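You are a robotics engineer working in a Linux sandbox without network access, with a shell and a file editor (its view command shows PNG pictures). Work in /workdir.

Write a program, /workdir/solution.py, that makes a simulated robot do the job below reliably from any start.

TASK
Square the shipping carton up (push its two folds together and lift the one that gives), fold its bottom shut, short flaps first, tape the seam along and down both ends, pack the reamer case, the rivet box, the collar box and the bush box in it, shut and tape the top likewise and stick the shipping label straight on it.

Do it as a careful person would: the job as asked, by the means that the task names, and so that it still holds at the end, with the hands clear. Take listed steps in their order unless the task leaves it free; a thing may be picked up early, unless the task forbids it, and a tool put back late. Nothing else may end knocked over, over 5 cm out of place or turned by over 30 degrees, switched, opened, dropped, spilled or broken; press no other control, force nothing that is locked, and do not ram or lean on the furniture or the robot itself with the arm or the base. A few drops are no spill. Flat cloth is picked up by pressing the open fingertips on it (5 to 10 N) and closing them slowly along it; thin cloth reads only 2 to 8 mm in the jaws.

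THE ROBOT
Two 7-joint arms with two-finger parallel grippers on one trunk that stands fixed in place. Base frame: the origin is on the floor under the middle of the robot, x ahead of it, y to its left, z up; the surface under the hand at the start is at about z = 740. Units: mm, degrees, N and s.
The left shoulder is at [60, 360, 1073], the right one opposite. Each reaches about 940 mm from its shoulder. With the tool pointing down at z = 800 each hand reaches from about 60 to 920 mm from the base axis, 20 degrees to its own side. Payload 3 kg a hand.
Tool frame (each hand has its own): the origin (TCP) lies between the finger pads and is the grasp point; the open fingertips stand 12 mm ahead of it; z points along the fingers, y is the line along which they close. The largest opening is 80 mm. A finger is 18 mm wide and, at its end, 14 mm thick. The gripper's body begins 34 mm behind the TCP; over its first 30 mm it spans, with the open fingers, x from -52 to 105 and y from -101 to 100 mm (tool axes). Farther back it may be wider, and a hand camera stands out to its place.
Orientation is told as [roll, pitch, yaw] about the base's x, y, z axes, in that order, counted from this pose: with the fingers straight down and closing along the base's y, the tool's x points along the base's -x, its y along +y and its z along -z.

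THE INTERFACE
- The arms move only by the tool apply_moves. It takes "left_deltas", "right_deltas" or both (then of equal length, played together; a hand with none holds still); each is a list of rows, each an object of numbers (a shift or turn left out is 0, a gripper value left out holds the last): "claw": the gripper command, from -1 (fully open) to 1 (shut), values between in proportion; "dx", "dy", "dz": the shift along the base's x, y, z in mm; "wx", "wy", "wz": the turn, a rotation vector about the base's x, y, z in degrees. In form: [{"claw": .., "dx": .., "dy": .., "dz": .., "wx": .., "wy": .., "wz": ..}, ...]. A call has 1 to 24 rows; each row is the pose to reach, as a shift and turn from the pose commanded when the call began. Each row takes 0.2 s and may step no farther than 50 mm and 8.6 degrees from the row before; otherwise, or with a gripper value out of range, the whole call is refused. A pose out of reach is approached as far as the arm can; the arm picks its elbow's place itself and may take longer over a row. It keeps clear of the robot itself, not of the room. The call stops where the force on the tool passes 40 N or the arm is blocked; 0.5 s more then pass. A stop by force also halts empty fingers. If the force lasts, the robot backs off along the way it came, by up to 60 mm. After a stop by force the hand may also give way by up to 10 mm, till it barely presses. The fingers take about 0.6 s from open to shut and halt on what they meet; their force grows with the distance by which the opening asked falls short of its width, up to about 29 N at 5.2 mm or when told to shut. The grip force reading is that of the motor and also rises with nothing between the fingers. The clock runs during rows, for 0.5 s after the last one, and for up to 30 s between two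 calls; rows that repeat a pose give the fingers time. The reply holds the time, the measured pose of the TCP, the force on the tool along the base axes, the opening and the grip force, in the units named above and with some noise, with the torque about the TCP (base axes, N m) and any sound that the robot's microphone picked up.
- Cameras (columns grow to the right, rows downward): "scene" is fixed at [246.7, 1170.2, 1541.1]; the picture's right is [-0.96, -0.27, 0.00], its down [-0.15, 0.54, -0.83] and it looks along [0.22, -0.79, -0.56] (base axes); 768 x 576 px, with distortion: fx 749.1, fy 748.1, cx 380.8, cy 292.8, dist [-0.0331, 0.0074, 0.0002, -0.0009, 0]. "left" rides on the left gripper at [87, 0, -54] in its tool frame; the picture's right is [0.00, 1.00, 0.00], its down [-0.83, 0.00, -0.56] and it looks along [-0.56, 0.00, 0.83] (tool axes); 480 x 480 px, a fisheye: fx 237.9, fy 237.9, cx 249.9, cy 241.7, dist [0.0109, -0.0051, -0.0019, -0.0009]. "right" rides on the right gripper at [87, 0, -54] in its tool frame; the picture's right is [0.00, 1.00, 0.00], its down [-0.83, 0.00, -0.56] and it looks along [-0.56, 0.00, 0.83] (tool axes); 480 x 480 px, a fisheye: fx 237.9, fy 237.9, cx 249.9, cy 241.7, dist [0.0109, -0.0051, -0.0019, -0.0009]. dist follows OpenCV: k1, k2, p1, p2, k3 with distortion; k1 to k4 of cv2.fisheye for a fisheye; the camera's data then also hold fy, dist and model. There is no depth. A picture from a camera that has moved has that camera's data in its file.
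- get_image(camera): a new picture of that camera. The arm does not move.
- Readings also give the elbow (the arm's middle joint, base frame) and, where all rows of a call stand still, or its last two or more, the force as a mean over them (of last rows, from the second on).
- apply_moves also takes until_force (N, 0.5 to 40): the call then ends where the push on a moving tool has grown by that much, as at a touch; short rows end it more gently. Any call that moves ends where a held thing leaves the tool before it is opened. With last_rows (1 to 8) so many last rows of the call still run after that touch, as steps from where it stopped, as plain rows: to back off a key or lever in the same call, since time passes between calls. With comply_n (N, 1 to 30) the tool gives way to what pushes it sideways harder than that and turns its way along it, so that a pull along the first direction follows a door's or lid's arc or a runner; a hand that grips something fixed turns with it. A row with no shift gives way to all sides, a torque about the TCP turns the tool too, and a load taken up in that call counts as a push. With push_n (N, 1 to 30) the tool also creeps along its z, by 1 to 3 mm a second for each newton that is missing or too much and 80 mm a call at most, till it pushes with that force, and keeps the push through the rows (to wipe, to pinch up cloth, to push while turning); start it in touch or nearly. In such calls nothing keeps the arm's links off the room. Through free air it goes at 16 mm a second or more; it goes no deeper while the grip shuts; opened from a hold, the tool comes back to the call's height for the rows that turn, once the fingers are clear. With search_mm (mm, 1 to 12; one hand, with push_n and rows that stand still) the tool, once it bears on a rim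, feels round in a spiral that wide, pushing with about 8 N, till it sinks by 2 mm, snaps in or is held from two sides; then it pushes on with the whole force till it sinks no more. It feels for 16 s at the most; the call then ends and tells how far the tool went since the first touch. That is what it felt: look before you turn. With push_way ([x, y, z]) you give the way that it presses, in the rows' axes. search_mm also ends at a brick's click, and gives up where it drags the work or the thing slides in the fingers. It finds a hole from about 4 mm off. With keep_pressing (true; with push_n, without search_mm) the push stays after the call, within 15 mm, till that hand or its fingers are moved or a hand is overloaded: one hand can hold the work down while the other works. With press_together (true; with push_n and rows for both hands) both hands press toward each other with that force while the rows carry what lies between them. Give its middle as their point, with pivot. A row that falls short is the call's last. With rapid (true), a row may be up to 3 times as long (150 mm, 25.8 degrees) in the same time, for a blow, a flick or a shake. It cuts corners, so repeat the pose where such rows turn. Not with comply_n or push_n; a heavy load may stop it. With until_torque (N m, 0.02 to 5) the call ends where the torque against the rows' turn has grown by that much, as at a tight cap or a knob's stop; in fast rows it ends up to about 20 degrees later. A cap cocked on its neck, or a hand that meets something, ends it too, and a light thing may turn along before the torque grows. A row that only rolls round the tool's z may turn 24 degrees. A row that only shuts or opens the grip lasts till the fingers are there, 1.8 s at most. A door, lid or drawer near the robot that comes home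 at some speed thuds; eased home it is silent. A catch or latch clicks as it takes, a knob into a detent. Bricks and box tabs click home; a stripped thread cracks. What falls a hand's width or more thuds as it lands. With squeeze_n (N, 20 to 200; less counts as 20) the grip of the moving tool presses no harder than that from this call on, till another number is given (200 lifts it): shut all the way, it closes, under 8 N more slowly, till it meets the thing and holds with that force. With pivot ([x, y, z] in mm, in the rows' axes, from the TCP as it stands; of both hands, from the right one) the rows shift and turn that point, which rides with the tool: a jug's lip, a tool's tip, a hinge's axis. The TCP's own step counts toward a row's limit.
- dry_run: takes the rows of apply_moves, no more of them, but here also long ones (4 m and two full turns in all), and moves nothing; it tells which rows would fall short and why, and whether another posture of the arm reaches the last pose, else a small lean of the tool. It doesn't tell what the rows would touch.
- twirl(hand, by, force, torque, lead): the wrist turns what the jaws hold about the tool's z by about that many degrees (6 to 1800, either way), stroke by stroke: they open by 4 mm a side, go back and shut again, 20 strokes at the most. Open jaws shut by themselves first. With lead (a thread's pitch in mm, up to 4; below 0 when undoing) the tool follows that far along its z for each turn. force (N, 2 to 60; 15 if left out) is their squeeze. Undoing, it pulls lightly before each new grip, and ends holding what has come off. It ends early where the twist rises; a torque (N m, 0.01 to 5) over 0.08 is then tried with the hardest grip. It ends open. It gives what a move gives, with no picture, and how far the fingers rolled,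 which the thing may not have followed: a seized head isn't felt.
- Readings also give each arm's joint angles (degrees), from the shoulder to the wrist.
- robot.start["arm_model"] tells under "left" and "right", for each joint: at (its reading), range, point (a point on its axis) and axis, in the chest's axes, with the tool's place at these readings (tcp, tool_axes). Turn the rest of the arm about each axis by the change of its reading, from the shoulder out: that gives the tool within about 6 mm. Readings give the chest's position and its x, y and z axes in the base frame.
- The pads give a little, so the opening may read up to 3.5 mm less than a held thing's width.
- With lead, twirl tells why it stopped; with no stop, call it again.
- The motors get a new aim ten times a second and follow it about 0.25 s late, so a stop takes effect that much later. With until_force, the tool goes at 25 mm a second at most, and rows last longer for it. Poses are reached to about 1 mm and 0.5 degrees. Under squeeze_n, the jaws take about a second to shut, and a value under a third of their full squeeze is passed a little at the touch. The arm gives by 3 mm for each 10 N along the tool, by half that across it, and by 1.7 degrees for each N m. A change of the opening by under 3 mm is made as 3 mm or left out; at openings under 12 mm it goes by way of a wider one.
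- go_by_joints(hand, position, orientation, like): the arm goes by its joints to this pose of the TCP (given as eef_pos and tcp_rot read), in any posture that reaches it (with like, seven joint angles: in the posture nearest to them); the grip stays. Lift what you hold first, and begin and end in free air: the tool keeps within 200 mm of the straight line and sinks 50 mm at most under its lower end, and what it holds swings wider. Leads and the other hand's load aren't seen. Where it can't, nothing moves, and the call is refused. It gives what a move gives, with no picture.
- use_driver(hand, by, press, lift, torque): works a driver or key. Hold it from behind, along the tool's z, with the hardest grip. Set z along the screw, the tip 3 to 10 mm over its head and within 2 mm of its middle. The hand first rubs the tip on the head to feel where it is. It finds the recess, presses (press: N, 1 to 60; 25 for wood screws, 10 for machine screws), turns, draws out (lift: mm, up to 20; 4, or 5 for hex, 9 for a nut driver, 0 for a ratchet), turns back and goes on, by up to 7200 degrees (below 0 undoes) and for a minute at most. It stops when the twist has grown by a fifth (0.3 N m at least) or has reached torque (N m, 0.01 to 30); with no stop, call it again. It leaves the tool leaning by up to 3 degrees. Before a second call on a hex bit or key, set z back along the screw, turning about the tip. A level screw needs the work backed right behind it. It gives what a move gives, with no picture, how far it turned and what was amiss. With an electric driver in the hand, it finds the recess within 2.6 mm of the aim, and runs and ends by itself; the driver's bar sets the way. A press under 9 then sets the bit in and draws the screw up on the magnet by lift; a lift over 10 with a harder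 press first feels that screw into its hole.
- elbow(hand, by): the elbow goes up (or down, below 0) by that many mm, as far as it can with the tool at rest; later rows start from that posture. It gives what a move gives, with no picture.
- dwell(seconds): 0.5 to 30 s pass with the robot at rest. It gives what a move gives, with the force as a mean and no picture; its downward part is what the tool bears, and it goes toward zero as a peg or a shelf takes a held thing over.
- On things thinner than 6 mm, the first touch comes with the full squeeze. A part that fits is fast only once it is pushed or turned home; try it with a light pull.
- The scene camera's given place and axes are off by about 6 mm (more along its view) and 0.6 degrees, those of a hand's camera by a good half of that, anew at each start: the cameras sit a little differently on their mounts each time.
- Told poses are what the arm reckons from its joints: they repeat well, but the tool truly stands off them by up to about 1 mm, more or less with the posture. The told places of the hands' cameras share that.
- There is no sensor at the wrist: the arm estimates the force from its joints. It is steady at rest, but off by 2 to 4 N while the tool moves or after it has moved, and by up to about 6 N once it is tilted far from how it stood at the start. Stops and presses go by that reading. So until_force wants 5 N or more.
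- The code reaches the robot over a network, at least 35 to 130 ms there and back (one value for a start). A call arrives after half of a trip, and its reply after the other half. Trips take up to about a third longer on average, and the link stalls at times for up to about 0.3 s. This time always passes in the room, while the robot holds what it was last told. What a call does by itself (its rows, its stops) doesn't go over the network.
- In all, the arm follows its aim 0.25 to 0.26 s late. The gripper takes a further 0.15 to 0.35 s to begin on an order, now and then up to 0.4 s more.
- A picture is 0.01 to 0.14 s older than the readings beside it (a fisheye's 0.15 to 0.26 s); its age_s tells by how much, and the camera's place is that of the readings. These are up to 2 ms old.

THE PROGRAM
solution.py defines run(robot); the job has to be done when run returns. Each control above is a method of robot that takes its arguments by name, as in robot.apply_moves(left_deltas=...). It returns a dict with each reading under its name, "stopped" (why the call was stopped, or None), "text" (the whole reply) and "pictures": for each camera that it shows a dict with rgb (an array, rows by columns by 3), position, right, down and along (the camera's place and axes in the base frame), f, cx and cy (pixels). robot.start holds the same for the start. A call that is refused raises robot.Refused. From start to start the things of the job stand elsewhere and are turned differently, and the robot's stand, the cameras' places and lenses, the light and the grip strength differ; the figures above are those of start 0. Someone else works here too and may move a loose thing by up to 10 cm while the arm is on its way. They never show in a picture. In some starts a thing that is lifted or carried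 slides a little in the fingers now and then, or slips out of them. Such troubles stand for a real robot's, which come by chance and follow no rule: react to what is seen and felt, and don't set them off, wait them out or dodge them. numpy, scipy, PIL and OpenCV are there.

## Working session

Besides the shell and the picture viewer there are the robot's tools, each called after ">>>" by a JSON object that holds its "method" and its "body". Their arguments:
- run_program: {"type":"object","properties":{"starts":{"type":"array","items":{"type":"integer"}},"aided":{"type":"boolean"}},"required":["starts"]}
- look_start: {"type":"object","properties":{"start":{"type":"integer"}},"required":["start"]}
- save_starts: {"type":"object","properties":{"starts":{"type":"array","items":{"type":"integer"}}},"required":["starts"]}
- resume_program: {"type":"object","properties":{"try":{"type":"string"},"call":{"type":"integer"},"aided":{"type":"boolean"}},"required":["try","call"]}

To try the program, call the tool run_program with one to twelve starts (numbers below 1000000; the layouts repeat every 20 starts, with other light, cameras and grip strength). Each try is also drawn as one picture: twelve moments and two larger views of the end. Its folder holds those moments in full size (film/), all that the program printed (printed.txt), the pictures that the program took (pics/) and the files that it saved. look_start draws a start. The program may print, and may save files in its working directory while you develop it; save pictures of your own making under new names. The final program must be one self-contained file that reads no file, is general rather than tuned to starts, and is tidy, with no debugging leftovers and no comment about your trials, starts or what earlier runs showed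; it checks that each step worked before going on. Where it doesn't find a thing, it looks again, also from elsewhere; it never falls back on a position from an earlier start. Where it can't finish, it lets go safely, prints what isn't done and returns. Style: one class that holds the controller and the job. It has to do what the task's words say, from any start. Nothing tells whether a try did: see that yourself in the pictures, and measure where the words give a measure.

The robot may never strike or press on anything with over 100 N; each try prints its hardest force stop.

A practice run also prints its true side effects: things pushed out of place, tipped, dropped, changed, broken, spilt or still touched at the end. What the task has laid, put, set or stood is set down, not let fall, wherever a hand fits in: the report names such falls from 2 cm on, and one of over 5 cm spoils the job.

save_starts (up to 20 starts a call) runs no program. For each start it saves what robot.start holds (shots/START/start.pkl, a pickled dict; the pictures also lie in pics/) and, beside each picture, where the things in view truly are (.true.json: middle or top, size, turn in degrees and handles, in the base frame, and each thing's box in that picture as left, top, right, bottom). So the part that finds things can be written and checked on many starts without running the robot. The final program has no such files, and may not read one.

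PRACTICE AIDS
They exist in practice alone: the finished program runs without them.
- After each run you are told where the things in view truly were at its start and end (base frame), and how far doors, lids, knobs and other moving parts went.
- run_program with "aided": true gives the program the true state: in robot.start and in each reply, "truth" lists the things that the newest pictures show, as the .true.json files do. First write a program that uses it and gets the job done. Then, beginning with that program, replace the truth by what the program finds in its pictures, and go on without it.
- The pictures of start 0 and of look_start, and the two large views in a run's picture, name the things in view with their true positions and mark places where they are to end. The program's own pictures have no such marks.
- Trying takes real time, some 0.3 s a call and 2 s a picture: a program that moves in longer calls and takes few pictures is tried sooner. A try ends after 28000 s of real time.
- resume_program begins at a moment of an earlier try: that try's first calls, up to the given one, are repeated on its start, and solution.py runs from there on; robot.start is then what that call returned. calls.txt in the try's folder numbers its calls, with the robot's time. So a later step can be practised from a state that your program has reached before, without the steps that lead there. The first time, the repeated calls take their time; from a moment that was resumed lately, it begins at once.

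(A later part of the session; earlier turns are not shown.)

```bash
cd /workdir/src; cat p2_motion.py
```

```text
class Trouble(Exception):
    """A step did not work."""


def require(condition, complaint):
    if not condition:
        raise Trouble(complaint)


class Packer:
    def __init__(self, robot):
        self.robot = robot
        self.now = robot.start
        self.aim = {hand: self.pose(hand) for hand in HANDS}
        self.sounds = ""
        self.mount = {hand: np.eye(4) for hand in HANDS}
        self.wood, self.boxes, self.sizes = {}, {}, dict(BOXES)
        self.gun = self.gun_home = self.label = self.carton = self.flaps = self.spot = None
        self.near_edge = self.left_edge = self.leaflet = None
        self.tumbled = set()
        self.foot = None  # how far the squared carton reaches below its middle
        self.load = {}  # what a hand holds, as the way to put it down

    # ---------------------------------------------------------------- moving

    def call(self, name, **arguments):
        reply = getattr(self.robot, name)(**arguments)
        if "left_eef_pos" in reply:
            self.now = reply
        self.sounds += f" {reply.get('heard') or ''}"
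        return reply

    def pose(self, hand):
        turned = Rotation.from_euler("xyz", self.now[hand + "_tcp_rot"], degrees=True)
        return frame(self.now[hand + "_eef_pos"], turned.as_matrix() @ DOWN)

    def force(self, hand):
        return np.array(self.now[hand + "_ft_force"])

    def opening(self, hand):
        return self.now[hand + "_opening"]

    def move(self, left=None, right=None, opening=None, mm=40, deg=8, hold=0, **options):
        """Lead the hands through poses, in step. True if an until_force touch ended the move."""
        paths = {hand: [path] if isinstance(path, np.ndarray) else list(path)
                 for hand, path in zip(HANDS, (left, right)) if path is not None}
        rows, last = [], {hand: self.aim[hand] for hand in paths}
        for index in range(max(map(len, paths.values()))):
            goal = {hand: path[min(index, len(path) - 1)] for hand, path in paths.items()}
            sizes = [apart(last[hand], goal[hand]) for hand in paths]
            count = max(1, math.ceil(max(max(far / mm, angle / deg) for far, angle in sizes) - 1e-6))
            rows += [{hand: blend(last[hand], goal[hand], (k + 1) / count) for hand in paths}
                     for k in range(count)]
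            last = goal
        rows += [last] * hold
        for first in range(0, len(rows), 24):
            if self.play(rows[first:first + 24], opening, options):
                return True
        return False

    def play(self, rows, opening, options):
        deltas = {}
        for hand in rows[0]:
            claw = {} if opening is None else {"claw": 1 - opening / 40}
            steps = [np.concatenate(gap(self.aim[hand], row[hand])).tolist() for row in rows]
            deltas[hand + "_deltas"] = [dict(zip(("dx", "dy", "dz", "wx", "wy", "wz"), step), **claw)
                                        for step in steps]
        reply = self.call("apply_moves", **deltas, **options)
        short = False
        for hand, goal in rows[-1].items():
            far, angle = apart(goal, self.pose(hand))
            give = 6 + 0.6 * np.linalg.norm(self.force(hand))
            short |= "out of reach" in reply["text"] and (far > give or angle > give)
        for hand, goal in rows[-1].items():
            self.aim[hand] = self.pose(hand) if short or reply["stopped"] else goal
        stop = (reply["stopped"] or "").split(";")[0]
        touched = "as much as was asked" in stop
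        require(touched or not stop, stop)
        require(touched or not short, "a pose is out of reach")
        return touched

    def both(self, pairs, **options):
        left, right = zip(*pairs)
        return self.move(left, right, **options)

    def one(self, hand, path, **options):
        return self.move(**{hand: path}, **options)

    def grip(self, hand, opening, hold=2):
        self.one(hand, self.aim[hand], opening=opening, hold=hold)
        return self.opening(hand)

    @staticmethod
    def heading(hand, pose):
        """Yaw of a tool, counted within the travel of that hand's last joint."""
        camera = pose[:2, 0] - pose[:2, 2] * pose[2, 0] / min(pose[2, 2], -0.3)
        return wrap(math.degrees(math.atan2(-camera[1], -camera[0])), 360, -55 * SIDE[hand])

    @staticmethod
    def stretch(hand, pose):
        """Distance from the shoulder to the wrist for a tool pose."""
        return np.linalg.norm(place(pose, (0, 0, -207)) - (60, 360 * SIDE[hand], 1073))

    def route(self, hand, goal, height):
        """Up to a height, across to above the goal, turning the way that the wrist can, and down."""
        start = self.aim[hand]
        above = [shift(0, 0, max(0, height - pose[2, 3])) @ pose for pose in (start, goal)]
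        first, second = self.heading(hand, start), self.heading(hand, goal)
        middle = blend(*above, 0.5)
        if abs(first - second) > 140:
            middle[:3, :3] = rot(Z, (first + second) / 2) @ DOWN
        while self.stretch(hand, middle) < 300:
            middle[0, 3] += 10
        return [above[0], middle, above[1], goal]

    def travel(self, left=None, right=None, height=1010, **options):
        goals = {hand: goal for hand, goal in zip(HANDS, (left, right)) if goal is not None}
        self.move(**{hand: self.route(hand, goal, height) for hand, goal in goals.items()},
                  **{"mm": 48, "deg": 8.4, **options})

    def aside(self, hand, yaw=0):
        """Waiting pose of a hand beside the working spot; yaw counts toward camera outward."""
        middle = 0 if self.spot is None else self.spot[1]
        return frame((480, middle + 340 * SIDE[hand], 1060), rot(Z, -yaw * SIDE[hand]) @ DOWN)

    def stand_by(self, hands=HANDS, yaw=0, **options):
        """Take hands to their waiting poses, with the elbows up."""
        self.travel(**{hand: self.aside(hand, yaw) for hand in hands}, **options)
        for hand in hands:
            joints = self.now[hand + "_joint angles"]
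            if max(abs(joints[2]), abs(joints[4])) > 35:
                self.go_by_joints(hand, self.aside(hand, yaw), ELBOW_UP)

    def go_by_joints(self, hand, goal, like):
        """Go to a pose through free air, into the posture nearest to the given joint angles."""
        angles = Rotation.from_matrix(goal[:3, :3] @ DOWN).as_euler("xyz", degrees=True)
        reply = self.call("go_by_joints", hand=hand, position=goal[:3, 3].tolist(),
                          orientation=angles.tolist(), like=like)
        self.aim[hand] = self.pose(hand) if reply["stopped"] else goal
        require(not reply["stopped"], reply["stopped"])
```

```bash
cd /workdir/src; cat p3_vision.py; sed -n 1,330p p4_job.py
```

```text
    # ---------------------------------------------------------------- looking

    def look(self, *hands):
        views = []
        for hand in hands:
            view = make_view(self.call("get_image", camera=hand)["pictures"][hand], self.opening(hand))
            if hand not in self.wood:
                self.wood[hand] = wood_colour(view)
            view.hand, view.pose = hand, view.told @ self.mount[hand]
            view.colours -= self.wood[hand]
            view.kinds = classify(view.colours)
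            views.append(view)
        return views

    def look_over(self, x, y, z, tilt, yaw, opening=80):
        """Views of both hands from poses that mirror each other."""
        self.travel(*(eye((x, y * SIDE[hand], z), tilt, yaw * SIDE[hand]) for hand in HANDS),
                    height=980 if self.foot is None else 1040, opening=opening, hold=1)
        return self.look(*HANDS)

    def seek(self, name, locate, good, views, window, wide=None):
        """What locate finds in the views; unless it fits well, search the table from other places too."""
        best = locate(views, window)
        for outlook in OUTLOOKS:
            if best[1] < good:
                other = locate(self.look_over(*outlook), self.table() if wide is None else wide)
                best = max(best, other, key=lambda found: found[1])
        require(best[1] > 0.7 * good, f"the {name} cannot be found")
        return best[0]

    def table(self):
        return np.array([self.near_edge, self.leaflet[0, 3] + 130, -650, self.left_edge])

    def survey(self):
        """Look the table over from three sides, true up the cameras and find everything."""
        views = self.look_over(470, 230, 1200, 15, 0, 0)
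        views += self.look_over(520, 170, 1050, 25, 40) + self.look_over(520, 310, 1050, 25, -100)
        self.mount = true_mounts(views)
        for view in views:
            view.pose = view.told @ self.mount[view.hand]
        self.leaflet = self.seek("leaflet", locate_leaflet, 0.3, views, (600, 900, -150, 200), (500, 1000, -400, 400))
        self.near_edge, self.left_edge = table_edges(views, self.leaflet)
        self.find_flat(views, (self.near_edge + 100, 750, -300, 350), 0.35)
        self.find_gun(views, (self.near_edge + 20, 650, -620, -150), 0.35)
        self.find_label(views, (520, 900, -560, -120), 0.26)
        for name in BOXES:
            self.find_box(name, views, self.table() + (0, -100, 350, 0), 0.28)
        self.choose_spot()

    def find_flat(self, views, window, good=0.4):
        self.carton = self.seek("flat carton", locate_flat, good, views, window)

    def find_label(self, views, window, good=0.3):
        self.label = self.seek("label", locate_label, good, views, window)

    def find_gun(self, views, window, good=0.4):
        self.gun = self.seek("tape gun", locate_gun, good, views, window)

    def find_box(self, name, views, window=None, good=0.35):
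        """Find a box, which lies flat unless it has tumbled on to a side or an end."""
        taken = self.footprints(name) + self.fixtures()
        taken += [rectangle(self.carton, -108, 108, -78, 78)] if self.foot else []

        def locate(views, window):
            pose, fit = locate_box(views, name, window, BOXES[name], taken)
            options = [(fit + 0.1, fit, pose, BOXES[name])]
            for size in (np.take(BOXES[name], order) for order in ((0, 2, 1), (1, 2, 0)) if name in self.tumbled):
                pose, fit = locate_box(views, name, window, size, taken)
                options.append((fit, fit, pose, size))
            _, fit, pose, size = max(options, key=lambda option: option[0])
            return (pose, size), fit

        window = around(self.boxes[name][:, 3], 120) if window is None else window
        self.boxes[name], self.sizes[name] = self.seek(name, locate, good, views, window)

    def find_carton(self, flaps):
        """Look at the squared carton from two corners, and from the sides if it is not as expected.

        Returns the views, with the flap angles and the shear that they show.
        """
        hands, views = [hand for hand in HANDS if hand not in self.load], []
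        for x, y, tilt, yaw in ((195, 195, 52, -135), (0, 280, 45, -90)):
            self.travel(**{hand: eye(self.carton[:3, 3] + (x * SIDE[hand], y * SIDE[hand], 225), tilt,
                                     yaw + 180 * (hand == "right")) for hand in hands}, height=1030, hold=1)
            views += self.look(*hands)
            pose, angles, shear, fit = locate_carton(views, self.carton, -self.foot, flaps)
            if len(views) > 1 and fit > 0.3 and np.abs(angles - flaps).max() < 25:
                break
        require(fit > 0.26, "the carton cannot be found")
        self.carton, self.flaps = pose, flaps
        return SimpleNamespace(views=views, long_flaps=angles[:2], short_flaps=angles[2:], shear=shear)
    # ---------------------------------------------------------------- making room

    def footprint(self, name, pose=None):
        length, width, _ = self.sizes[name]
        pose = self.boxes[name] if pose is None else pose
        return rectangle(pose, -length / 2, length / 2, -width / 2, width / 2)

    def fixtures(self):
        """Outlines of what must stay where it is: gun, label feeder, and the leaflet with what it hides."""
        return [rectangle(self.gun, -62, 80, -14, 14), rectangle(self.gun, 77, 187, -30, 80),
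                rectangle(self.gun, 187, 248, -46, 30), rectangle(self.label, -35, 86, -61, 61),
                place(self.leaflet, [(0, -215, 0), (300, -400, 0), (300, 400, 0), (0, 215, 0)])]

    def footprints(self, but):
        return [self.footprint(name) for name in self.boxes if name != but]

    def choose_spot(self):
        """Where the carton is worked on: clear of the fixtures, its near end within the gun's reach."""
        for x in range(560, 400, -5):
            y = math.sqrt(248 ** 2 - (x - 365) ** 2) - 153
            while clearance(rim(rectangle(level(x, y, 0), -135, 135, -300, 110), 12),
                                 self.fixtures()[:4]) < 15:
                y += 5
            if clearance(rim(rectangle(level(x, y, 0), -135, 135, -260, 110)),
                              self.fixtures()[4:]) > 25:
                break
        self.spot = np.array([max(x, self.near_edge + 130), y])

    def slide_path(self, flat):
        """Poses of the flat carton on its way to the working spot, kept off the fixtures."""
        start, goal = flat @ shift(75, 0, 0), level(*self.spot, TABLE, -90) @ shift(75, 0, 0)

        def path(bulge):
            return [frame(math.sin(math.pi * share) ** 0.5 * bulge) @ blend(start, goal, share)
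                    @ shift(-75, 0, 0) for share in np.linspace(0, 1, 13)]

        def merit(bulge):
            rims = [rim(rectangle(pose, -105, 255, -126, 126), 10) for pose in path(bulge)[1:]]
            return min(clearance(np.concatenate(rims), self.fixtures()), 20) - 0.05 * np.abs(bulge).sum()

        return path(max((np.array([x, y, 0]) for x in range(-90, 1, 30) for y in (0, 30, 60)), key=merit))

    def swept(self):
        """Outlines of where the carton and the hands will be while it is slid, squared, turned and packed."""
        here = level(*self.spot, TABLE)
        outlines = [rectangle(here, -160, 160, -270, 100), rectangle(here, -100, 100, 0, 140),
                    rectangle(here, -45, 45, 0, 155)]
        if self.foot is None:
            outlines += [rectangle(pose, -105, 255, -126, 126) for pose in self.slide_path(self.carton)]
        return outlines

    def reach(self, hand, poses):
        """How far the least convenient of some poses lies within the reach of an arm."""
        return min(min(265 - abs(self.stretch(hand, pose) - 525), 160 - abs(self.heading(hand, pose) + 50 * SIDE[hand]))
                   for pose in poses)

    def room(self, poses, opening, target, carton=None):
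        """Least room between a hand in some poses and all things but its target."""
        fingers = rim(rectangle(shift(0, 0, 12), -10, 10, -opening / 2 - 14, opening / 2 + 14), 3)
        body = rim(np.array(HAND_BODY, float), 3)
        points = np.concatenate([place(pose, [*fingers, *body, *(body - 60 * Z)]) for pose in poses])
        solids = [(self.footprint(name), self.sizes[name][2]) for name in self.boxes if name != target]
        solids += list(zip(self.fixtures(), (45, 58, 58, 76)))[3 * (target == "tape gun"):]
        rooms = [clearance(points[points[:, 2] < TABLE + height + 4], [outline]) for outline, height in solids]
        x, y, z = place(np.linalg.inv(self.leaflet), points).T
        rooms.append(np.maximum(np.abs(y) - 217, 0.59 * z - 0.81 * x - 4).min())
        if self.foot or carton is not None:
            x, y, z = place(np.linalg.inv(self.carton if self.foot else carton), points).T
            flare = 58 * (self.flaps == SPREAD or not self.foot) * np.interp(z, (48, 95, 115, 125), (0, 1, 1, 0))
            rooms.append(np.max([np.abs(x) - 111, np.abs(y) - 80 - flare, z - 130], 0).min())
        return min(rooms)

    def in_the_way(self, name):
        return clearance(rim(self.footprint(name)), self.swept()) < 8 or self.best_grasp(name, True).room < 4

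    def make_room(self):
        """Set the boxes aside that lie in the way or could not be taken for packing."""
        self.stand_by()
        views = self.look(*HANDS)
        for name in self.boxes:
            self.find_box(name, views, good=0.25)
        for _ in range(12):
            blocking = [name for name in self.boxes if self.in_the_way(name)]
            if not blocking:
                return
            self.set_aside(min(blocking, key=lambda name: self.best_grasp(name, False).cost
                               - 0.2 * self.boxes[name][1, 3]))
        raise Trouble("the boxes could not be moved out of the way")

    def free_place(self, name):
        others, fixtures, swept, options = self.footprints(name), self.fixtures(), self.swept(), []
        for x, y, yaw in itertools.product(np.arange(self.near_edge + 50, 760, 15),
                                           np.arange(self.spot[1] + 130, self.left_edge - 30, 15), (0, 90)):
            pose = level(x, y, TABLE + self.sizes[name][2], yaw)
            edge = rim(self.footprint(name, pose), 4)
            room = min(clearance(edge, others) - 30, clearance(edge, fixtures) - 35,
                       edge[:, 0].min() - self.near_edge - 20, self.left_edge - edge[:, 1].max() - 20)
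            if room > -20:
                cramped = max(0, 320 - math.hypot(x - 60, y - 360))
                remote = abs(y - self.left_edge) + abs(x - self.spot[0] - 50) / 4
                options.append((min(room, 8) - 0.3 * cramped - 0.01 * remote, pose))
        for _, pose in sorted(options, key=lambda option: -option[0]):
            if clearance(rim(self.footprint(name, pose)), swept) > 15 and self.best_grasp(name, True, pose).room > 12:
                return pose
        raise Trouble(f"there is no free place for the {name}")

    # ---------------------------------------------------------------- handling the boxes, with the left hand

    def best_grasp(self, name, packing, box=None):
        """The best grasp on a box: shallow and at its set place for packing, else deep and anywhere.

        A grip names the size that the jaws span and how far toward the camera they take it.
        """
        box, size, depth = self.boxes[name] if box is None else box, self.sizes[name], 9 if packing else 18
        grips = [(1, offset) for offset in (0, -8, 8, -16, 16)] + [(0, 0)] * (size[0] <= 70)
        carton, options = level(*self.spot, TABLE + 53) if packing else None, []
        for (across, offset), way, lean in itertools.product([PACKED[name][0]] if packing else grips, (-1, 1),
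                                                             (0, -5, 5, -10, 10)):
            upright = box @ turn(Z, 90 * (1 - across)) @ tool((way * offset, 0, 12 - depth + abs(lean) / 4), -Z, way * X)
            pose, opening = upright @ turn(X, lean), min(80, size[across] + 16)
            room = min(self.room(descent(pose), opening, name, carton), self.reach("left", descent(pose)))
            cost = (30 * max(0, 8 - room) + abs(self.heading("left", pose) + 40) / 4
                    + max(0, 310 - self.stretch("left", shift(0, 0, 90) @ pose))
                    + 2 * abs(lean) + 3 * abs(offset) * (not packing) + 50 * (1 - across))
            options.append(SimpleNamespace(cost=cost, room=room, upright=upright, pose=pose, opening=opening,
                                           span=size[across], depth=depth))
        return min(options, key=lambda option: option.cost)

    def carry(self, goal, **options):
        """Lead the left hand low over the boxes where its way is clear, else above everything."""
        start = self.aim["left"]
        for height in (0, 830, 900, 960, 1040):
            corners = [start] + self.route("left", goal, max(height, goal[2, 3]))
            way = [blend(*pair, share) for pair in zip(corners[1:3], corners[2:4]) for share in np.linspace(0.1, 1, 10)]
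            short = np.linalg.norm(goal[:2, 3] - start[:2, 3]) < 20 and apart(start, goal)[1] < 15
            if short or height and self.room(way + raised(way, -35), 80, self.load.get("left", [""])[0]) > 12:
                break
        self.travel(left=goal, height=max(height, goal[2, 3]), **options)

    def hover(self, name, packing):
        """Follow a box until it is seen where it was expected. Returns the grasp, if there is room for one."""
        self.travel(right=frame((420, -540, 1100), DOWN))
        moved = True
        for _ in range(6):
            before, grasp = self.boxes[name], self.best_grasp(name, packing)
            if grasp.room < 0 or not moved:
                return grasp if grasp.room >= 0 else None
            self.carry(shift(0, 0, 90) @ grasp.pose, opening=grasp.opening, hold=1)
            self.find_box(name, self.look("left"))
            moved = apart(before, self.boxes[name])[0] > 15
        raise Trouble(f"the {name} does not stay in one place")

    def pick(self, name, grasp):
        """Grasp a box and lift it. Returns the tool's pose in the frame of the box's top."""
        self.carry(shift(0, 0, grasp.depth + 8) @ grasp.pose, opening=grasp.opening, mm=25)
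        require(not self.move(left=grasp.pose, mm=5, hold=1, until_force=10), f"the fingers missed the {name}")
        require(abs(self.grip("left", 0, 3) - grasp.span) < 5, f"the fingers did not close on the {name}")
        box, held = self.boxes[name], np.linalg.inv(self.boxes[name]) @ grasp.upright
        self.load["left"] = name, lambda: self.set_down(name, held, box)
        self.move(left=shift(0, 0, 45) @ grasp.upright, mm=15)
        require(self.opening("left") > grasp.span - 5, f"the {name} slipped out")
        return held

    def release(self, hand, extra):
        self.grip(hand, min(80, self.opening(hand) + extra))
        del self.load[hand]

    def set_down(self, name, held, box):
        pose = max((box @ turn(Z, half) @ held for half in (0, 180)),
                   key=lambda pose: min(8, self.room(descent(pose), self.opening("left") + 14, name))
                   - abs(self.heading("left", pose) + 40) / 120)
        self.carry(shift(0, 0, 16) @ pose)
        self.move(left=shift(0, 0, -1) @ pose, mm=4, hold=1, until_force=8)
        self.release("left", 14)
        self.move(left=shift(0, 0, 90) @ pose, hold=1)
        self.boxes[name] = box

    def drag(self, name):
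        """Press on a box that there is no room to grasp, and draw it into the open."""
        box, options = self.boxes[name], []
        for angle, distance in itertools.product(range(0, 360, 20), (50, 90, 130)):
            way = rot(Z, angle) @ X
            poses = [leaning(way, 32, box[:3, 3] + (10 + step) * way) for step in np.linspace(0, distance, 5)]
            goal = frame(distance * way) @ box
            edge = np.concatenate([rim(self.footprint(name, blend(box, goal, share))) for share in (0.3, 0.65, 1)])
            room = min(self.room(poses + raised(poses, 15) + descent(poses[-1]), 20, name),
                       clearance(edge, self.footprints(name) + self.fixtures()),
                       edge[:, 0].min() - self.near_edge, self.left_edge - edge[:, 1].max(),
                       self.reach("left", poses + descent(poses[-1])))
            options.append((min(room, 10), room, poses, goal, distance))
        options = sorted(options, key=lambda option: -option[0])[:16]
        _, room, poses, goal, _ = max(options, key=lambda option: 3 * option[0] - option[4] / 20
                                      + min(self.best_grasp(name, False, option[3]).room, 25))
        require(room > -6, f"there is no room to get at the {name}")
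        self.carry(shift(0, 0, 150) @ poses[-1], opening=80, hold=1)
        self.find_box(name, self.look("left"), good=0.25)
        if apart(box, self.boxes[name])[0] < 12:
            self.move(left=raised([poses[-1], poses[0]], 15), opening=20, mm=25)
            require(self.move(left=shift(0, 0, -12) @ poses[0], mm=2, until_force=7), f"the fingers missed the {name}")
            self.move(left=frame(goal[:3, 3] - box[:3, 3] - Z) @ self.aim["left"], mm=12, hold=1)
            self.move(left=raised(poses[-1:], 20) + raised(poses[-1:], 150), opening=20, hold=1)
            self.boxes[name] = goal

    def set_aside(self, name):
        """Carry a box to a free place, or at least get it a step nearer to that."""
        grasp = self.hover(name, False)
        if grasp is None:
            self.drag(name)
        else:
            goal = self.free_place(name)
            self.set_down(name, self.pick(name, grasp), goal)
            self.find_box(name, self.look("left"))

    # ---------------------------------------------------------------- squaring and turning

    def slide_flat(self):
        """Press the fingertips of both hands on the flat carton and slide it to the working spot."""
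        def hands(pose, height):
            return [pose @ between @ tool(125 * outward + height * Z, -Z, outward) for outward in (-X, X)]

        for _ in range(8):
            before, between = self.carton, shift(75, 0, 0) @ turn(Z, wrap(-90 - yaw_of(self.carton)) / -2)
            self.travel(*hands(before, 160), height=900, opening=60, hold=1)
            self.find_flat(self.look(*HANDS), around(place(before, (75, 0, 0)), 120))
            path = self.slide_path(self.carton)
            far, angle = apart(path[0], path[-1])
            if far < 10 and angle < 3:
                return
            if apart(before, self.carton)[0] > 20:
                if any(self.in_the_way(name) for name in self.boxes):
                    self.make_room()
                continue
            self.both([hands(self.carton, 45)])
            self.both([hands(self.carton, 24)], mm=5)
            self.both([hands(self.carton, 24)], hold=5, push_n=9)
            self.both([hands(pose, 24) for pose in path], mm=15, deg=5, hold=1, push_n=9)
            self.both([hands(path[-1], 80)], hold=1)
            self.aim = {hand: self.pose(hand) for hand in HANDS}
            self.carton = path[-1]
        raise Trouble("the flat carton could not be slid to the working spot")

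    @staticmethod
    def on_folds(flat, angle, lift, pinch, lean_left=0.0, lean_right=0.0):
        """Both hands on the folds of a carton opened by angle, its front wall lifted by lift."""
        corner = np.array([105, 0, 3 * max(cos(lift), cos(angle - lift))])
        first = corner + 210 * np.array([-cos(lift), 0, sin(lift)])
        second = corner + 150 * np.array([cos(angle - lift), 0, sin(angle - lift)])
        inward = pinch * (second - first) / np.linalg.norm(second - first)
        card_left = 3 * max(sin(lift + lean_left), sin(angle - lift - lean_left))
        card_right = 3 * max(sin(angle - lift + lean_right), sin(lift - lean_right))
        left = frame(first + inward, rot(Y, -lean_left)) @ tool((-9 - card_left, 0, 11), -Z, -X)
        right = frame(second - inward, rot(Y, lean_right)) @ tool(
            (9 + card_right, 0, 11 - 5 * min(1, angle / 30) * (angle > lift)), -Z, X)
        left[2, 3] = max(left[2, 3], 1.5 + 12 * cos(lean_left) + 9 * sin(lean_left))
        return flat @ left, flat @ right

    def square(self, overbend=134):
        """Push the folds together, lift the one that gives, and bend past square so that it stays."""
        self.make_room()
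        self.slide_flat()
        flat = self.carton

        def beside(off, height):
            return (flat @ tool((-105 - off, 0, height), -Z, -X), flat @ tool((255 + off, 0, height), -Z, X))

        def opened(angle, lift=None):
            if lift is None:
                lift = np.interp(angle, (22, 40, 60, 90, 110, 130, 150), (22, 28, 30, 39, 48, 62, 74))
            return self.on_folds(flat, angle, lift, 1.5, min(42, max(0, angle - lift - 47)), max(0, lift - 47))

        self.stand_by(yaw=90, opening=60)
        self.both([beside(22, 150), beside(22, 30)])
        self.both([beside(22, 14)], mm=8)
        self.both([beside(9, 14)], mm=4)
        self.both([self.on_folds(flat, 0, 0, 11)], mm=2, hold=2)
        self.both([self.on_folds(flat, a, a, pinch) for a, pinch in ((3, 11), (7, 11), (14, 6), (22, 3))], mm=3)
        self.both([self.on_folds(flat, a, lift, 3) for a, lift in ((30, 26), (40, 28), (50, 29))], mm=8)
        self.both([opened(angle) for angle in np.linspace(60, overbend, 10)], mm=12, hold=1)
        self.call("dwell", seconds=20)
        self.both([opened(angle) for angle in np.linspace(overbend, 104, 6)]
                  + [opened(*pair) for pair in np.linspace((104, 45), (88, 4), 5)], mm=15, hold=1)
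        outward = flat[:3, 0]
        self.move(right=frame(55 * outward - 5 * Z) @ self.aim["right"], mm=8)
        self.move(left=frame(-25 * outward) @ self.aim["left"], mm=6, hold=1)
        self.carton, self.foot = flat @ shift(12, 0, 78) @ turn(X, 90), 126
        require(abs(self.find_carton(OPEN).shear) < 11, "the carton did not stay square")

    def tip_over(self, start, half_width, across, grasp, goal, turning=90):
        """Pinch two walls, turn the carton about the line between the hands and set it down at goal.

        start has x from the left hand to the right one and z up; its -y side comes up.
        across holds the carton's reach from that line toward +y and toward -z.
        """
        up = np.array([0, -sin(45), cos(45)])

        def hands(pose, off):
            pair = []
            for outward in (-X, X):
                z, x = -(outward + up) * sin(45), (outward - up) * sin(45)
                pair.append(pose @ tool(outward * (half_width + off) + (0, *grasp) - 12 * z + 9 * x, z, x))
            return pair

        path = []
        for share in np.linspace(0, 1, 16):
            angle = share * turning
            height = TABLE + across[0] * sin(angle) + across[1] * cos(angle) + 10
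            where = start[:2, 3] + (goal - start[:2, 3]) * share
            yaw = -90 + wrap(yaw_of(start) + 90) * (1 - share)
            path.append(level(*where, height, yaw) @ turn(X, -angle))
        self.stand_by(yaw=90, opening=60)
        self.both([raised(hands(start, 45), 60), hands(start, 30)])
        self.both([hands(start, 10)], mm=10)
        self.both([hands(start, -4)], mm=2.5, hold=2)
        self.both([hands(pose, -4) for pose in path], mm=15, hold=1)
        landed = shift(0, 0, -9.5) @ path[-1]
        self.both([hands(landed, -4)], mm=4, hold=1)
        self.both([hands(landed, 30)], mm=8)
        self.both([raised(hands(landed, 60), 50)])

    def put_right(self):
        """Lift the standing carton back to the working spot if it has come off it."""
        home = level(*self.spot, TABLE + self.foot)
        far, angle = apart(self.carton, home)
        if far > 25 or angle > 8:
            self.tip_over(self.carton @ turn(Z, -90), 78, (108, self.foot), (0, 25), self.spot, 0)
            self.carton = home
            self.find_carton(self.flaps)

    def stand_up(self):
        """Stand the tube on its top flaps."""
```

```bash
cd /workdir/src; sed -n 330,744p p4_job.py
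```

```text
        """Stand the tube on its top flaps."""
        self.tip_over(self.carton @ turn(X, -90), 108, (126, 78), (0, 25), self.spot)
        self.carton = level(*self.spot, TABLE + self.foot, -90)
        self.find_carton(OPEN)

    def swing_round(self):
        """Turn the carton by a flap until its seam will point at the robot."""
        grasp, goal = tool((0, 76.5, 113), -Z, X), level(*self.spot, TABLE + self.foot, -180)
        self.stand_by(yaw=90, opening=40)
        self.move(right=[self.carton @ shift(0, 0, 60) @ grasp, self.carton @ grasp])
        require(self.grip("right", 0, 4) < 6, "the fingers missed the flap")
        self.move(right=[blend(self.carton, goal, share) @ shift(0, 0, 1) @ grasp
                         for share in np.linspace(0, 1, 13)], mm=20, hold=1)
        self.grip("right", 30)
        self.move(right=goal @ shift(0, 0, 60) @ grasp)
        self.carton = goal @ turn(Z, 180)
        self.find_carton(OPEN)

    def lay_down(self):
        """First quarter turn, about the long walls' middles: the taped end goes toward the leaflet."""
        self.tip_over(self.carton @ turn(Z, -90), 78, (108, 126), (0, 15), self.spot + (20, 0))
        self.carton = level(self.spot[0] + 20, self.spot[1], TABLE + 108) @ turn(Y, 90)
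        self.find_carton(CLOSED)

    def set_upright(self):
        """Second quarter turn: the taped end goes down."""
        self.tip_over(self.carton @ turn(Y, -90) @ turn(Z, -90), 78, (54, 108), (-25, 0), self.spot)
        self.carton, self.foot = level(*self.spot, TABLE + 53), 53
        self.find_carton(OPEN)

    # ---------------------------------------------------------------- folding

    def on_long_flap(self, outward, angle, reach, lean, off=0.0, inside=False):
        """Fingers on a long flap that is folded in by angle, reach from its hinge, off short of it."""
        hinge = 75 * outward + 51 * Z
        along, face = Z * cos(angle) - outward * sin(angle), outward * cos(angle) + Z * sin(angle)
        x, z = outward * cos(lean) - Z * sin(lean), -outward * sin(lean) - Z * cos(lean)
        if inside and angle + lean > 0:
            tip = hinge + 75 * along - off * x + (75 - reach) * z
        elif inside:
            tip = hinge + reach * along - off * face
        elif angle + lean < 90:
            tip = hinge + reach * along + (3 + off) * face + 18 * x
        else:
            tip = hinge + (reach - 18) * along + (3 + off) * face
        return self.carton @ leaning(outward, lean, tip)

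    def spread(self):
        """Bend both long flaps out, which makes room for the hands."""
        def hands(angle, off=0.0):
            return [self.on_long_flap(outward, angle, 55, 35, off, True) for outward in (Y, -Y)]

        self.put_right()
        self.stand_by(yaw=90, opening=60)
        self.both([raised(hands(0, -60), 70), raised(hands(0, 8), 35), hands(0, 8)])
        self.both([hands(angle) for angle in np.linspace(0, -90, 10)], hold=14)
        self.both([hands(angle) for angle in (-70, -50, -30)]
                  + [raised(hands(-30, -20), 50), raised(hands(-30, -80), 80)])
        require(self.find_carton(SPREAD).long_flaps.max() < -25, "the long flaps did not stay bent out")

    def fold_short_flaps(self):
        """Each hand takes one flap, so that their pushes cancel."""
        def hands(angle, off=0.0, height=0.0):
            reach = np.interp(angle, (0, 30, 55, 80), (60, 56, 40, 33))
            pair = []
            for end, outward in ((-X, Y), (X, -Y)):
                along, face = Z * cos(angle) - end * sin(angle), end * cos(angle) + Z * sin(angle)
                tip = (159 if angle <= 90 else 145) * end + (47 + height) * Z + reach * along + (3 + off) * face
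                pair.append(self.carton @ leaning(outward, 30, tip))
            return pair

        self.both([hands(0, 20, 75), hands(0, 12)], opening=80)
        self.both([hands(angle) for angle in (0, 8, 16, 24, 32, 42, 52, 62, 72, 81, 90, 100, 110)], mm=8, hold=10)
        self.both([hands(90), hands(70), hands(50), hands(50, 0, 70)])

    def fold_long_flaps(self):
        """The right hand keeps the short flaps down until the left long flap covers them."""
        def holder(height, y=-40):
            return self.carton @ leaning(-Y, 10, (0, y, height))

        def on(outward, angle, off=0.0):
            return self.on_long_flap(outward, angle, 62, 55, off)

        def approach(outward):
            return [shift(0, 0, 50) @ on(outward, -55, 45), on(outward, -55, 45), on(outward, -55, 8)]

        self.move(left=[shift(0, 130, 0) @ self.aim["left"], approach(Y)[0]])
        self.move(left=approach(Y)[1:], right=[holder(150), holder(105)])
        self.move(right=holder(42), mm=10, hold=1)
        self.move(left=[on(Y, angle) for angle in np.linspace(-50, 70, 13)], hold=1)
        self.move(right=[holder(95), holder(130, -130)] + approach(-Y))
        self.move(left=[on(Y, angle) for angle in (78, 86, 95)], hold=1)
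        self.move(right=[on(-Y, angle) for angle in np.linspace(-50, 95, 15)], hold=1)
        self.call("dwell", seconds=4)
        self.both([(on(Y, angle), on(-Y, angle)) for angle in (80, 65, 50, 35)] + [(on(Y, 35, 60), on(-Y, 35, 60))])

    def fold(self):
        self.stand_by(yaw=90)
        self.fold_short_flaps()
        self.fold_long_flaps()
        seen = self.find_carton(FOLDED)
        require(seen.long_flaps.min() > 25 and seen.short_flaps.min() > 50, "the flaps did not stay folded")

    # ---------------------------------------------------------------- taping

    def gun_pose(self, origin, x, z, lean, roller, y=0.0):
        """Tool pose that puts the roller at x, y, z of a frame, the handle leaning toward the robot."""
        along = np.array([sin(lean), 0, -cos(lean)])
        axes = np.stack([along, np.cross(-Y, along), -Y], 1)
        return origin @ frame(np.array([x, y, z]) - axes @ roller, axes) @ GUN_GRIP

    def gun_grasp(self, x, way, height=0.0):
        return level(*self.gun[:2, 3], self.gun[2, 3] + height, yaw_of(self.gun)) @ tool((x, 0, 0), -Z, way * X)

    def gun_room(self, poses):
        return min(self.room(poses, 50, "tape gun"), self.reach("right", poses), 10)

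    def hover_gun(self):
        """Bring the right hand over the gun and follow it until it is seen where it was expected."""
        for _ in range(5):
            before = self.gun
            above = max((self.gun_grasp(x, way, height) for height in (190, 270) for x, way in ((88, -1), (40, 1))),
                        key=lambda pose: self.gun_room([pose]))
            self.travel(right=above, height=1040, opening=56, hold=1)
            self.find_gun(self.look("right"), around(before[:, 3], 120))
            if apart(before, self.gun)[0] < 25:
                return
        raise Trouble("the tape gun does not stay in one place")

    @staticmethod
    def gun_swing(gun, x, way, top):
        """Tool poses that raise the handle, held at x, by top degrees while the roller stays on the table."""
        return [level(*gun[:3, 3], yaw_of(gun))
                @ shift(236 - (236 - x) * cos(angle), 0, (247 - x) * sin(angle) + 29 * (cos(angle) - 1))
                @ turn(Y, -angle / 3 if top > 60 else angle / 2) @ tool((0, 0, 0), -Z, way * X)
                for angle in range(0, top + 1, 10)]

    def open_place(self, x, way, top):
        """A place with room all round, where the gun can be laid down and taken by any part of its handle."""
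        taken = self.fixtures()[3:] + self.footprints(None) + [rectangle(self.carton, -108, 108, -78, 78)]

        def merit(gun):
            edge = rim(rectangle(gun, -100, 250, -85, 85))
            poses = [self.gun_swing(gun, *grip)[index] for grip in ((x, way, top), (-42, -1, 90)) for index in (0, -1)]
            return min(clearance(edge, taken), self.reach("right", poses) - 30,
                       *(edge[:, :2].min(0) - (self.near_edge, self.gun_home[1, 3] - 150)))

        return max((level(*spot, TABLE + 29, yaw) for spot in itertools.product(range(350, 701, 50), range(-500, -149, 50))
                    for yaw in range(-180, 180, 30)), key=merit)

    def lift_gun(self, x=53, way=-1, top=0):
        """Grasp the handle and lift the gun. Held far from the roll it pivots in the fingers and hangs."""
        swing = self.gun_swing(self.gun, x, way, top)
        self.travel(right=shift(0, 0, 60) @ swing[0], height=950, opening=50)
        require(not self.move(right=swing[0], mm=5, hold=1, until_force=10), "the fingers missed the tape gun")
        require(abs(self.grip("right", 0, 4) - 22) < 3, "the fingers did not close on the tape gun")
        self.load["right"] = "tape gun", lambda: self.lay_gun(x, way if top < 90 else -way, top)
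        self.move(right=swing + raised(swing[-1:], 30) + raised(swing[-1:], 100 if top else 230), mm=25)

    def lay_gun(self, x=53, way=-1, top=0):
        """Lay the gun in its place, or in the open if it is held otherwise than for taping."""
        goal = self.gun_home if (x, way) == (53, -1) else self.open_place(x, way, top)
        swing = self.gun_swing(goal, x, way, top)
        above = shift(0, 0, 100 if top else 230) @ swing[-1]
        if top:
            self.move(right=frame(above[:3, 3], self.aim["right"][:3, :3]))
        self.travel(right=above, height=0, mm=40, deg=8)
        self.move(right=swing[:0:-1] if top else raised(swing, 15), mm=25)
        self.move(right=shift(0, 0, -1) @ swing[0], mm=4, hold=1, until_force=12)
        self.release("right", 34)
        self.move(right=shift(0, 0, 150) @ swing[0])
        self.gun = goal

    def stow_gun(self):
        """See that the gun lies in its place. If it has fallen, fetch it; if it is upside down, hang it over."""
        for _ in range(6):
            self.hover_gun()
            far, angle = apart(self.gun, self.gun_home)
            if far < 30 and angle < 15:
                self.gun_home = None
                return
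            grips = ((-42, 90), (25, 30)) if self.gun[2, 2] < 0 else ((53, 0), (25, 30), (-42, 40))
            x, way, top = max(((x, way, top) for x, top in grips for way in (-1, 1)),
                              key=lambda grip: self.gun_room(descent(self.gun_grasp(*grip[:2]))))
            require(self.gun_room(descent(self.gun_grasp(x, way))) > -8, "there is no room to grasp the tape gun")
            self.lift_gun(x, way, top)
            self.load["right"][1]()
        raise Trouble("the tape gun could not be put back")

    def feel_roller(self):
        """Touch the table with the roller, which tells how far it stands out from the hand."""
        table = level(*self.spot, TABLE)

        def above(height):
            return self.gun_pose(table, 0, 11 + height, 10, ROLLER, -190)

        self.move(right=[above(110), above(12)], hold=2)
        free = self.force("right")[2]
        require(self.move(right=above(-15), mm=1, until_force=6), "the tape gun has slipped")
        self.call("dwell", seconds=0.5)
        longer = self.pose("right")[2, 3] - above(0)[2, 3] + 0.05 * (self.force("right")[2] - free)
        self.move(right=above(200))
        return ROLLER + longer * X

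    def run_tape(self, roller):
        """Up the far wall, along the seam, down the near wall, and tilt the gun to cut."""
        carton = self.carton

        def gun(x, z, lean, y=0.0):
            return self.gun_pose(carton, x, z, lean, roller, y)

        def on_both_flaps(height):
            return carton @ leaning((-sin(40), cos(40), 0), 30, (-50, 0, height))

        def on_left_flap(height, y=55):
            return carton @ leaning(Y, 50, (0, y, height))

        self.move(left=[on_both_flaps(170), on_both_flaps(110)], opening=60)
        self.move(left=on_both_flaps(62), mm=10)
        self.move(left=on_both_flaps(45), mm=3, hold=1)
        self.move(right=[gun(140, 80, 6, -170), gun(140, 60, 6), gun(132, 6, 6)], hold=1)
        self.move(right=gun(103, 6, 6), mm=4, hold=2)
        self.move(right=gun(103, 46, 6), mm=4)
        self.move(right=[gun(106, 54, 6), gun(108, 60, 6), gun(106, 61.5, 8)], mm=3)
        self.move(right=gun(50, 61, 10), mm=7)
        self.move(left=[on_both_flaps(90), on_left_flap(110, 70), on_left_flap(70)])
        self.move(left=on_left_flap(45), opening=80, mm=5, hold=1)
        self.move(right=[gun(0, 58.5, 25), gun(-60, 56.5, 38), gun(-104, 56, 42)], mm=10)
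        self.move(right=[gun(-112, 66, 48), gun(-118, 64, 58), gun(-122, 58, 70), gun(-122, 44, 80)], mm=5, deg=6)
        self.move(right=gun(-113, 44, 80), mm=2, hold=2)
        self.move(right=gun(-113, 0, 80), mm=4, hold=1)
        self.move(right=[gun(-119, 0, 70), gun(-118, 0, 55)], deg=6)
        self.sounds = ""
        for lean in (46, 39, 32):
            if "snap" not in self.sounds:
                self.move(right=gun(-117, 0, lean), deg=4, hold=1)
        self.move(right=[gun(-150, 0, 40), gun(-150, 90, 25)], mm=20)
        self.move(left=[on_left_flap(90), on_left_flap(170, 160)], right=[gun(-120, 100, 15), gun(-40, 100, 5, -230)])

    def is_taped(self):
        seen = self.find_carton(CLOSED)
        return seen.long_flaps.min() > 62 and taped_share(seen.views, self.carton) > 0.6

    def tape(self):
        if self.gun_home is not None:
            if self.is_taped():
                return
            self.stand_by(yaw=50)
            self.stow_gun()
            self.find_carton(FOLDED)
        self.put_right()
        self.stand_by(yaw=50)
        self.hover_gun()
        self.gun_home = self.gun
        self.lift_gun()
        roller = self.feel_roller()
        self.find_carton(FOLDED)
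        self.stand_by(["left"], yaw=50)
        self.run_tape(roller)
        self.lay_gun()
        require(self.is_taped(), "the tape does not run along the seam and down both ends")

    # ---------------------------------------------------------------- packing

    def pack(self, name):
        """Lower a box into the carton, the hand's body between the short flaps or over the long ones."""
        _, point, camera, pitch = PACKED[name]
        over = self.carton @ tool((*point[:2], 165), -Z, camera) @ turn(Y, pitch)
        self.travel(right=frame((420, -540, 1100), DOWN))
        if name in self.tumbled:
            self.travel(left=over, opening=80, hold=1)
            if seen_inside(*self.look("left"), self.carton, name) > 200:
                del self.boxes[name]
                return
            self.find_box(name, self.look_over(*OUTLOOKS[1]), self.table())
        for _ in range(5):
            grasp = self.hover(name, True)
            if grasp:
                break
            self.set_aside(name)
        require(grasp, f"there is no room to grasp the {name}")
        self.pick(name, grasp)
        pose = shift(0, 0, point[2] - 165 + self.sizes[name][2] - BOXES[name][2]) @ over
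        self.travel(left=over, height=over[2, 3])
        self.move(left=shift(0, 0, -55) @ over, mm=20)
        self.move(left=pose, mm=5, hold=1, until_force=12)
        require(self.aim["left"][2, 3] < pose[2, 3] + 12, f"the {name} does not go into the carton")
        self.release("left", 8)
        self.tumbled.add(name)
        self.move(left=over, mm=20, hold=1)
        pose, _, _, fit = locate_carton(self.look("left"), self.carton, -self.foot, SPREAD, 15)
        if fit < 0.3 or apart(pose, self.carton)[0] > 3 or len(self.boxes) == 1:
            self.find_carton(SPREAD)
        del self.boxes[name]

    # ---------------------------------------------------------------- labelling

    @staticmethod
    def at_edge(origin, pitch, x, z):
        """Tool that points along x of a frame and down by pitch, one finger over the other."""
        along = np.array([cos(pitch), 0, -sin(pitch)])
        return origin @ tool(np.array([x, 0, z]) - 12 * along, along, -Y)

    def take_label(self):
        """Pinch the end of the label that stands out from the feeder and peel it off."""
        def at(x, z):
            return self.at_edge(self.label, 57, x, z)

        for _ in range(5):
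            before = self.label
            self.travel(right=self.label @ tool((-30, 0, 140), -Z, -X), opening=40, hold=1)
            self.find_label(self.look("right"), around(before[:, 3], 120))
            if apart(before, self.label)[0] < 25:
                break
        self.go_by_joints("right", at(-55, 130), ELBOW_OUT)
        self.move(right=at(-55, 3), mm=20)
        self.move(right=at(-31, 3), mm=4, until_force=10)
        self.move(right=at(-32, 18), mm=3, hold=1)
        self.grip("right", 0, 4)
        self.move(right=[at(-30, 35), at(-15, 75), at(-10, 130)], mm=6, hold=1)
        _, still_there = locate_label(self.look("right"), around(self.label[:, 3], 20))
        require(still_there < 0.3, "the label stayed on its feeder")

    def label_place(self):
        return self.carton @ shift(0, 36.5, 52)

    def lay_label(self):
        """Let the label's free end stick first, then draw it out straight and lay it down."""
        def at(pitch, x, z):
            return self.at_edge(self.label_place(), pitch, x - 4, z)

        self.travel(right=at(35, -20, 110), height=980, hold=2)
        self.move(right=[at(35, -17, 70), at(38, -27, 50), at(45, -35, 28), at(50, -36, 19)], mm=4, hold=2)
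        self.grip("right", 8, 3)
        self.move(right=at(50, -60, 32), mm=3)
        self.move(right=at(50, -110, 100), mm=15)

    def press_label(self):
        def at(x, z):
            return self.label_place() @ tool((x, 0, 12 + z), -Z, -X)

        self.travel(right=at(38, 60), height=930, opening=20)
        for x in (38, 0, -40):
            self.move(right=at(x, 15))
            self.move(right=at(x, -8), mm=3, until_force=7)
            self.move(right=at(x, 15))
        self.move(right=at(0, 130), opening=80, hold=1)
        seen, fit = locate_label(self.look("right"), around(self.carton[:, 3], 80), 106, 0)
        require(fit > 0.35 and abs(wrap(yaw_of(seen) - yaw_of(self.carton), 180)) < 6,
                "the label does not lie straight on the carton")

    def stick_label(self):
        self.stand_by(yaw=50)
        self.take_label()
        self.lay_label()
        self.press_label()

    # ---------------------------------------------------------------- the job

    def let_go(self):
        """After a mishap: put down what is still held, open the hands and draw them clear."""
        for hand, (name, put_down) in list(self.load.items()):
            with contextlib.suppress(Trouble, self.robot.Refused):
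                if self.opening(hand) > 10:
                    self.one(hand, shift(0, 0, max(0, 1000 - self.aim[hand][2, 3])) @ self.aim[hand], mm=20)
                    put_down()
            if self.load.pop(hand, None):
                self.tumbled.add(name)
        for hand in HANDS:
            with contextlib.suppress(Trouble, self.robot.Refused):
                self.grip(hand, min(80, self.opening(hand) + 20))
                self.one(hand, self.aim[hand] @ shift(0, 0, -50 * (self.aim[hand][2, 3] < 1020)), mm=15)
        for hand in HANDS:
            with contextlib.suppress(Trouble, self.robot.Refused):
                self.travel(**{hand: self.aside(hand, 50)}, height=1040)
            with contextlib.suppress(Trouble, self.robot.Refused):
                if self.aim[hand][2, 3] > 850:
                    self.go_by_joints(hand, self.aside(hand, 50), ELBOW_UP)

    def attempt(self, step, tries=4):
        """Run a step; after a mishap let go, see how the carton stands and try again."""
        before = self.carton, self.foot, self.flaps
        for count in range(1, tries + 1):
            try:
                if count > 1:
                    self.carton, self.foot, self.flaps = before
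                    if self.foot:
                        self.find_carton(self.flaps)
                return step()
            except (Trouble, self.robot.Refused) as trouble:
                print(f"Trouble: {trouble}")
                self.let_go()
                if count == tries:
                    raise

    def work(self, first=0):
        plan = [
            ("square the carton up", [self.survey, self.square]),
            ("fold the bottom shut", [self.stand_up, self.swing_round, self.spread, self.fold]),
            ("tape the bottom", [self.tape, self.stow_gun]),
            ("turn the carton over", [self.lay_down, self.set_upright, self.spread]),
            *((f"pack the {name}", [functools.partial(self.pack, name)]) for name in PACKED),
            ("shut the top", [self.fold]),
            ("tape the top", [self.tape]),
            ("stick the label on", [self.stick_label]),
            ("put the tape gun back", [self.stow_gun, self.stand_by]),
        ]
        for index, (_, steps) in list(enumerate(plan))[first:]:
            try:
                for step in steps:
                    self.attempt(step)
            except (Trouble, self.robot.Refused):
                print("Not done: " + "; ".join(task for task, _ in plan[index:]))
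                return
        print("The carton is packed, taped and labelled.")
```

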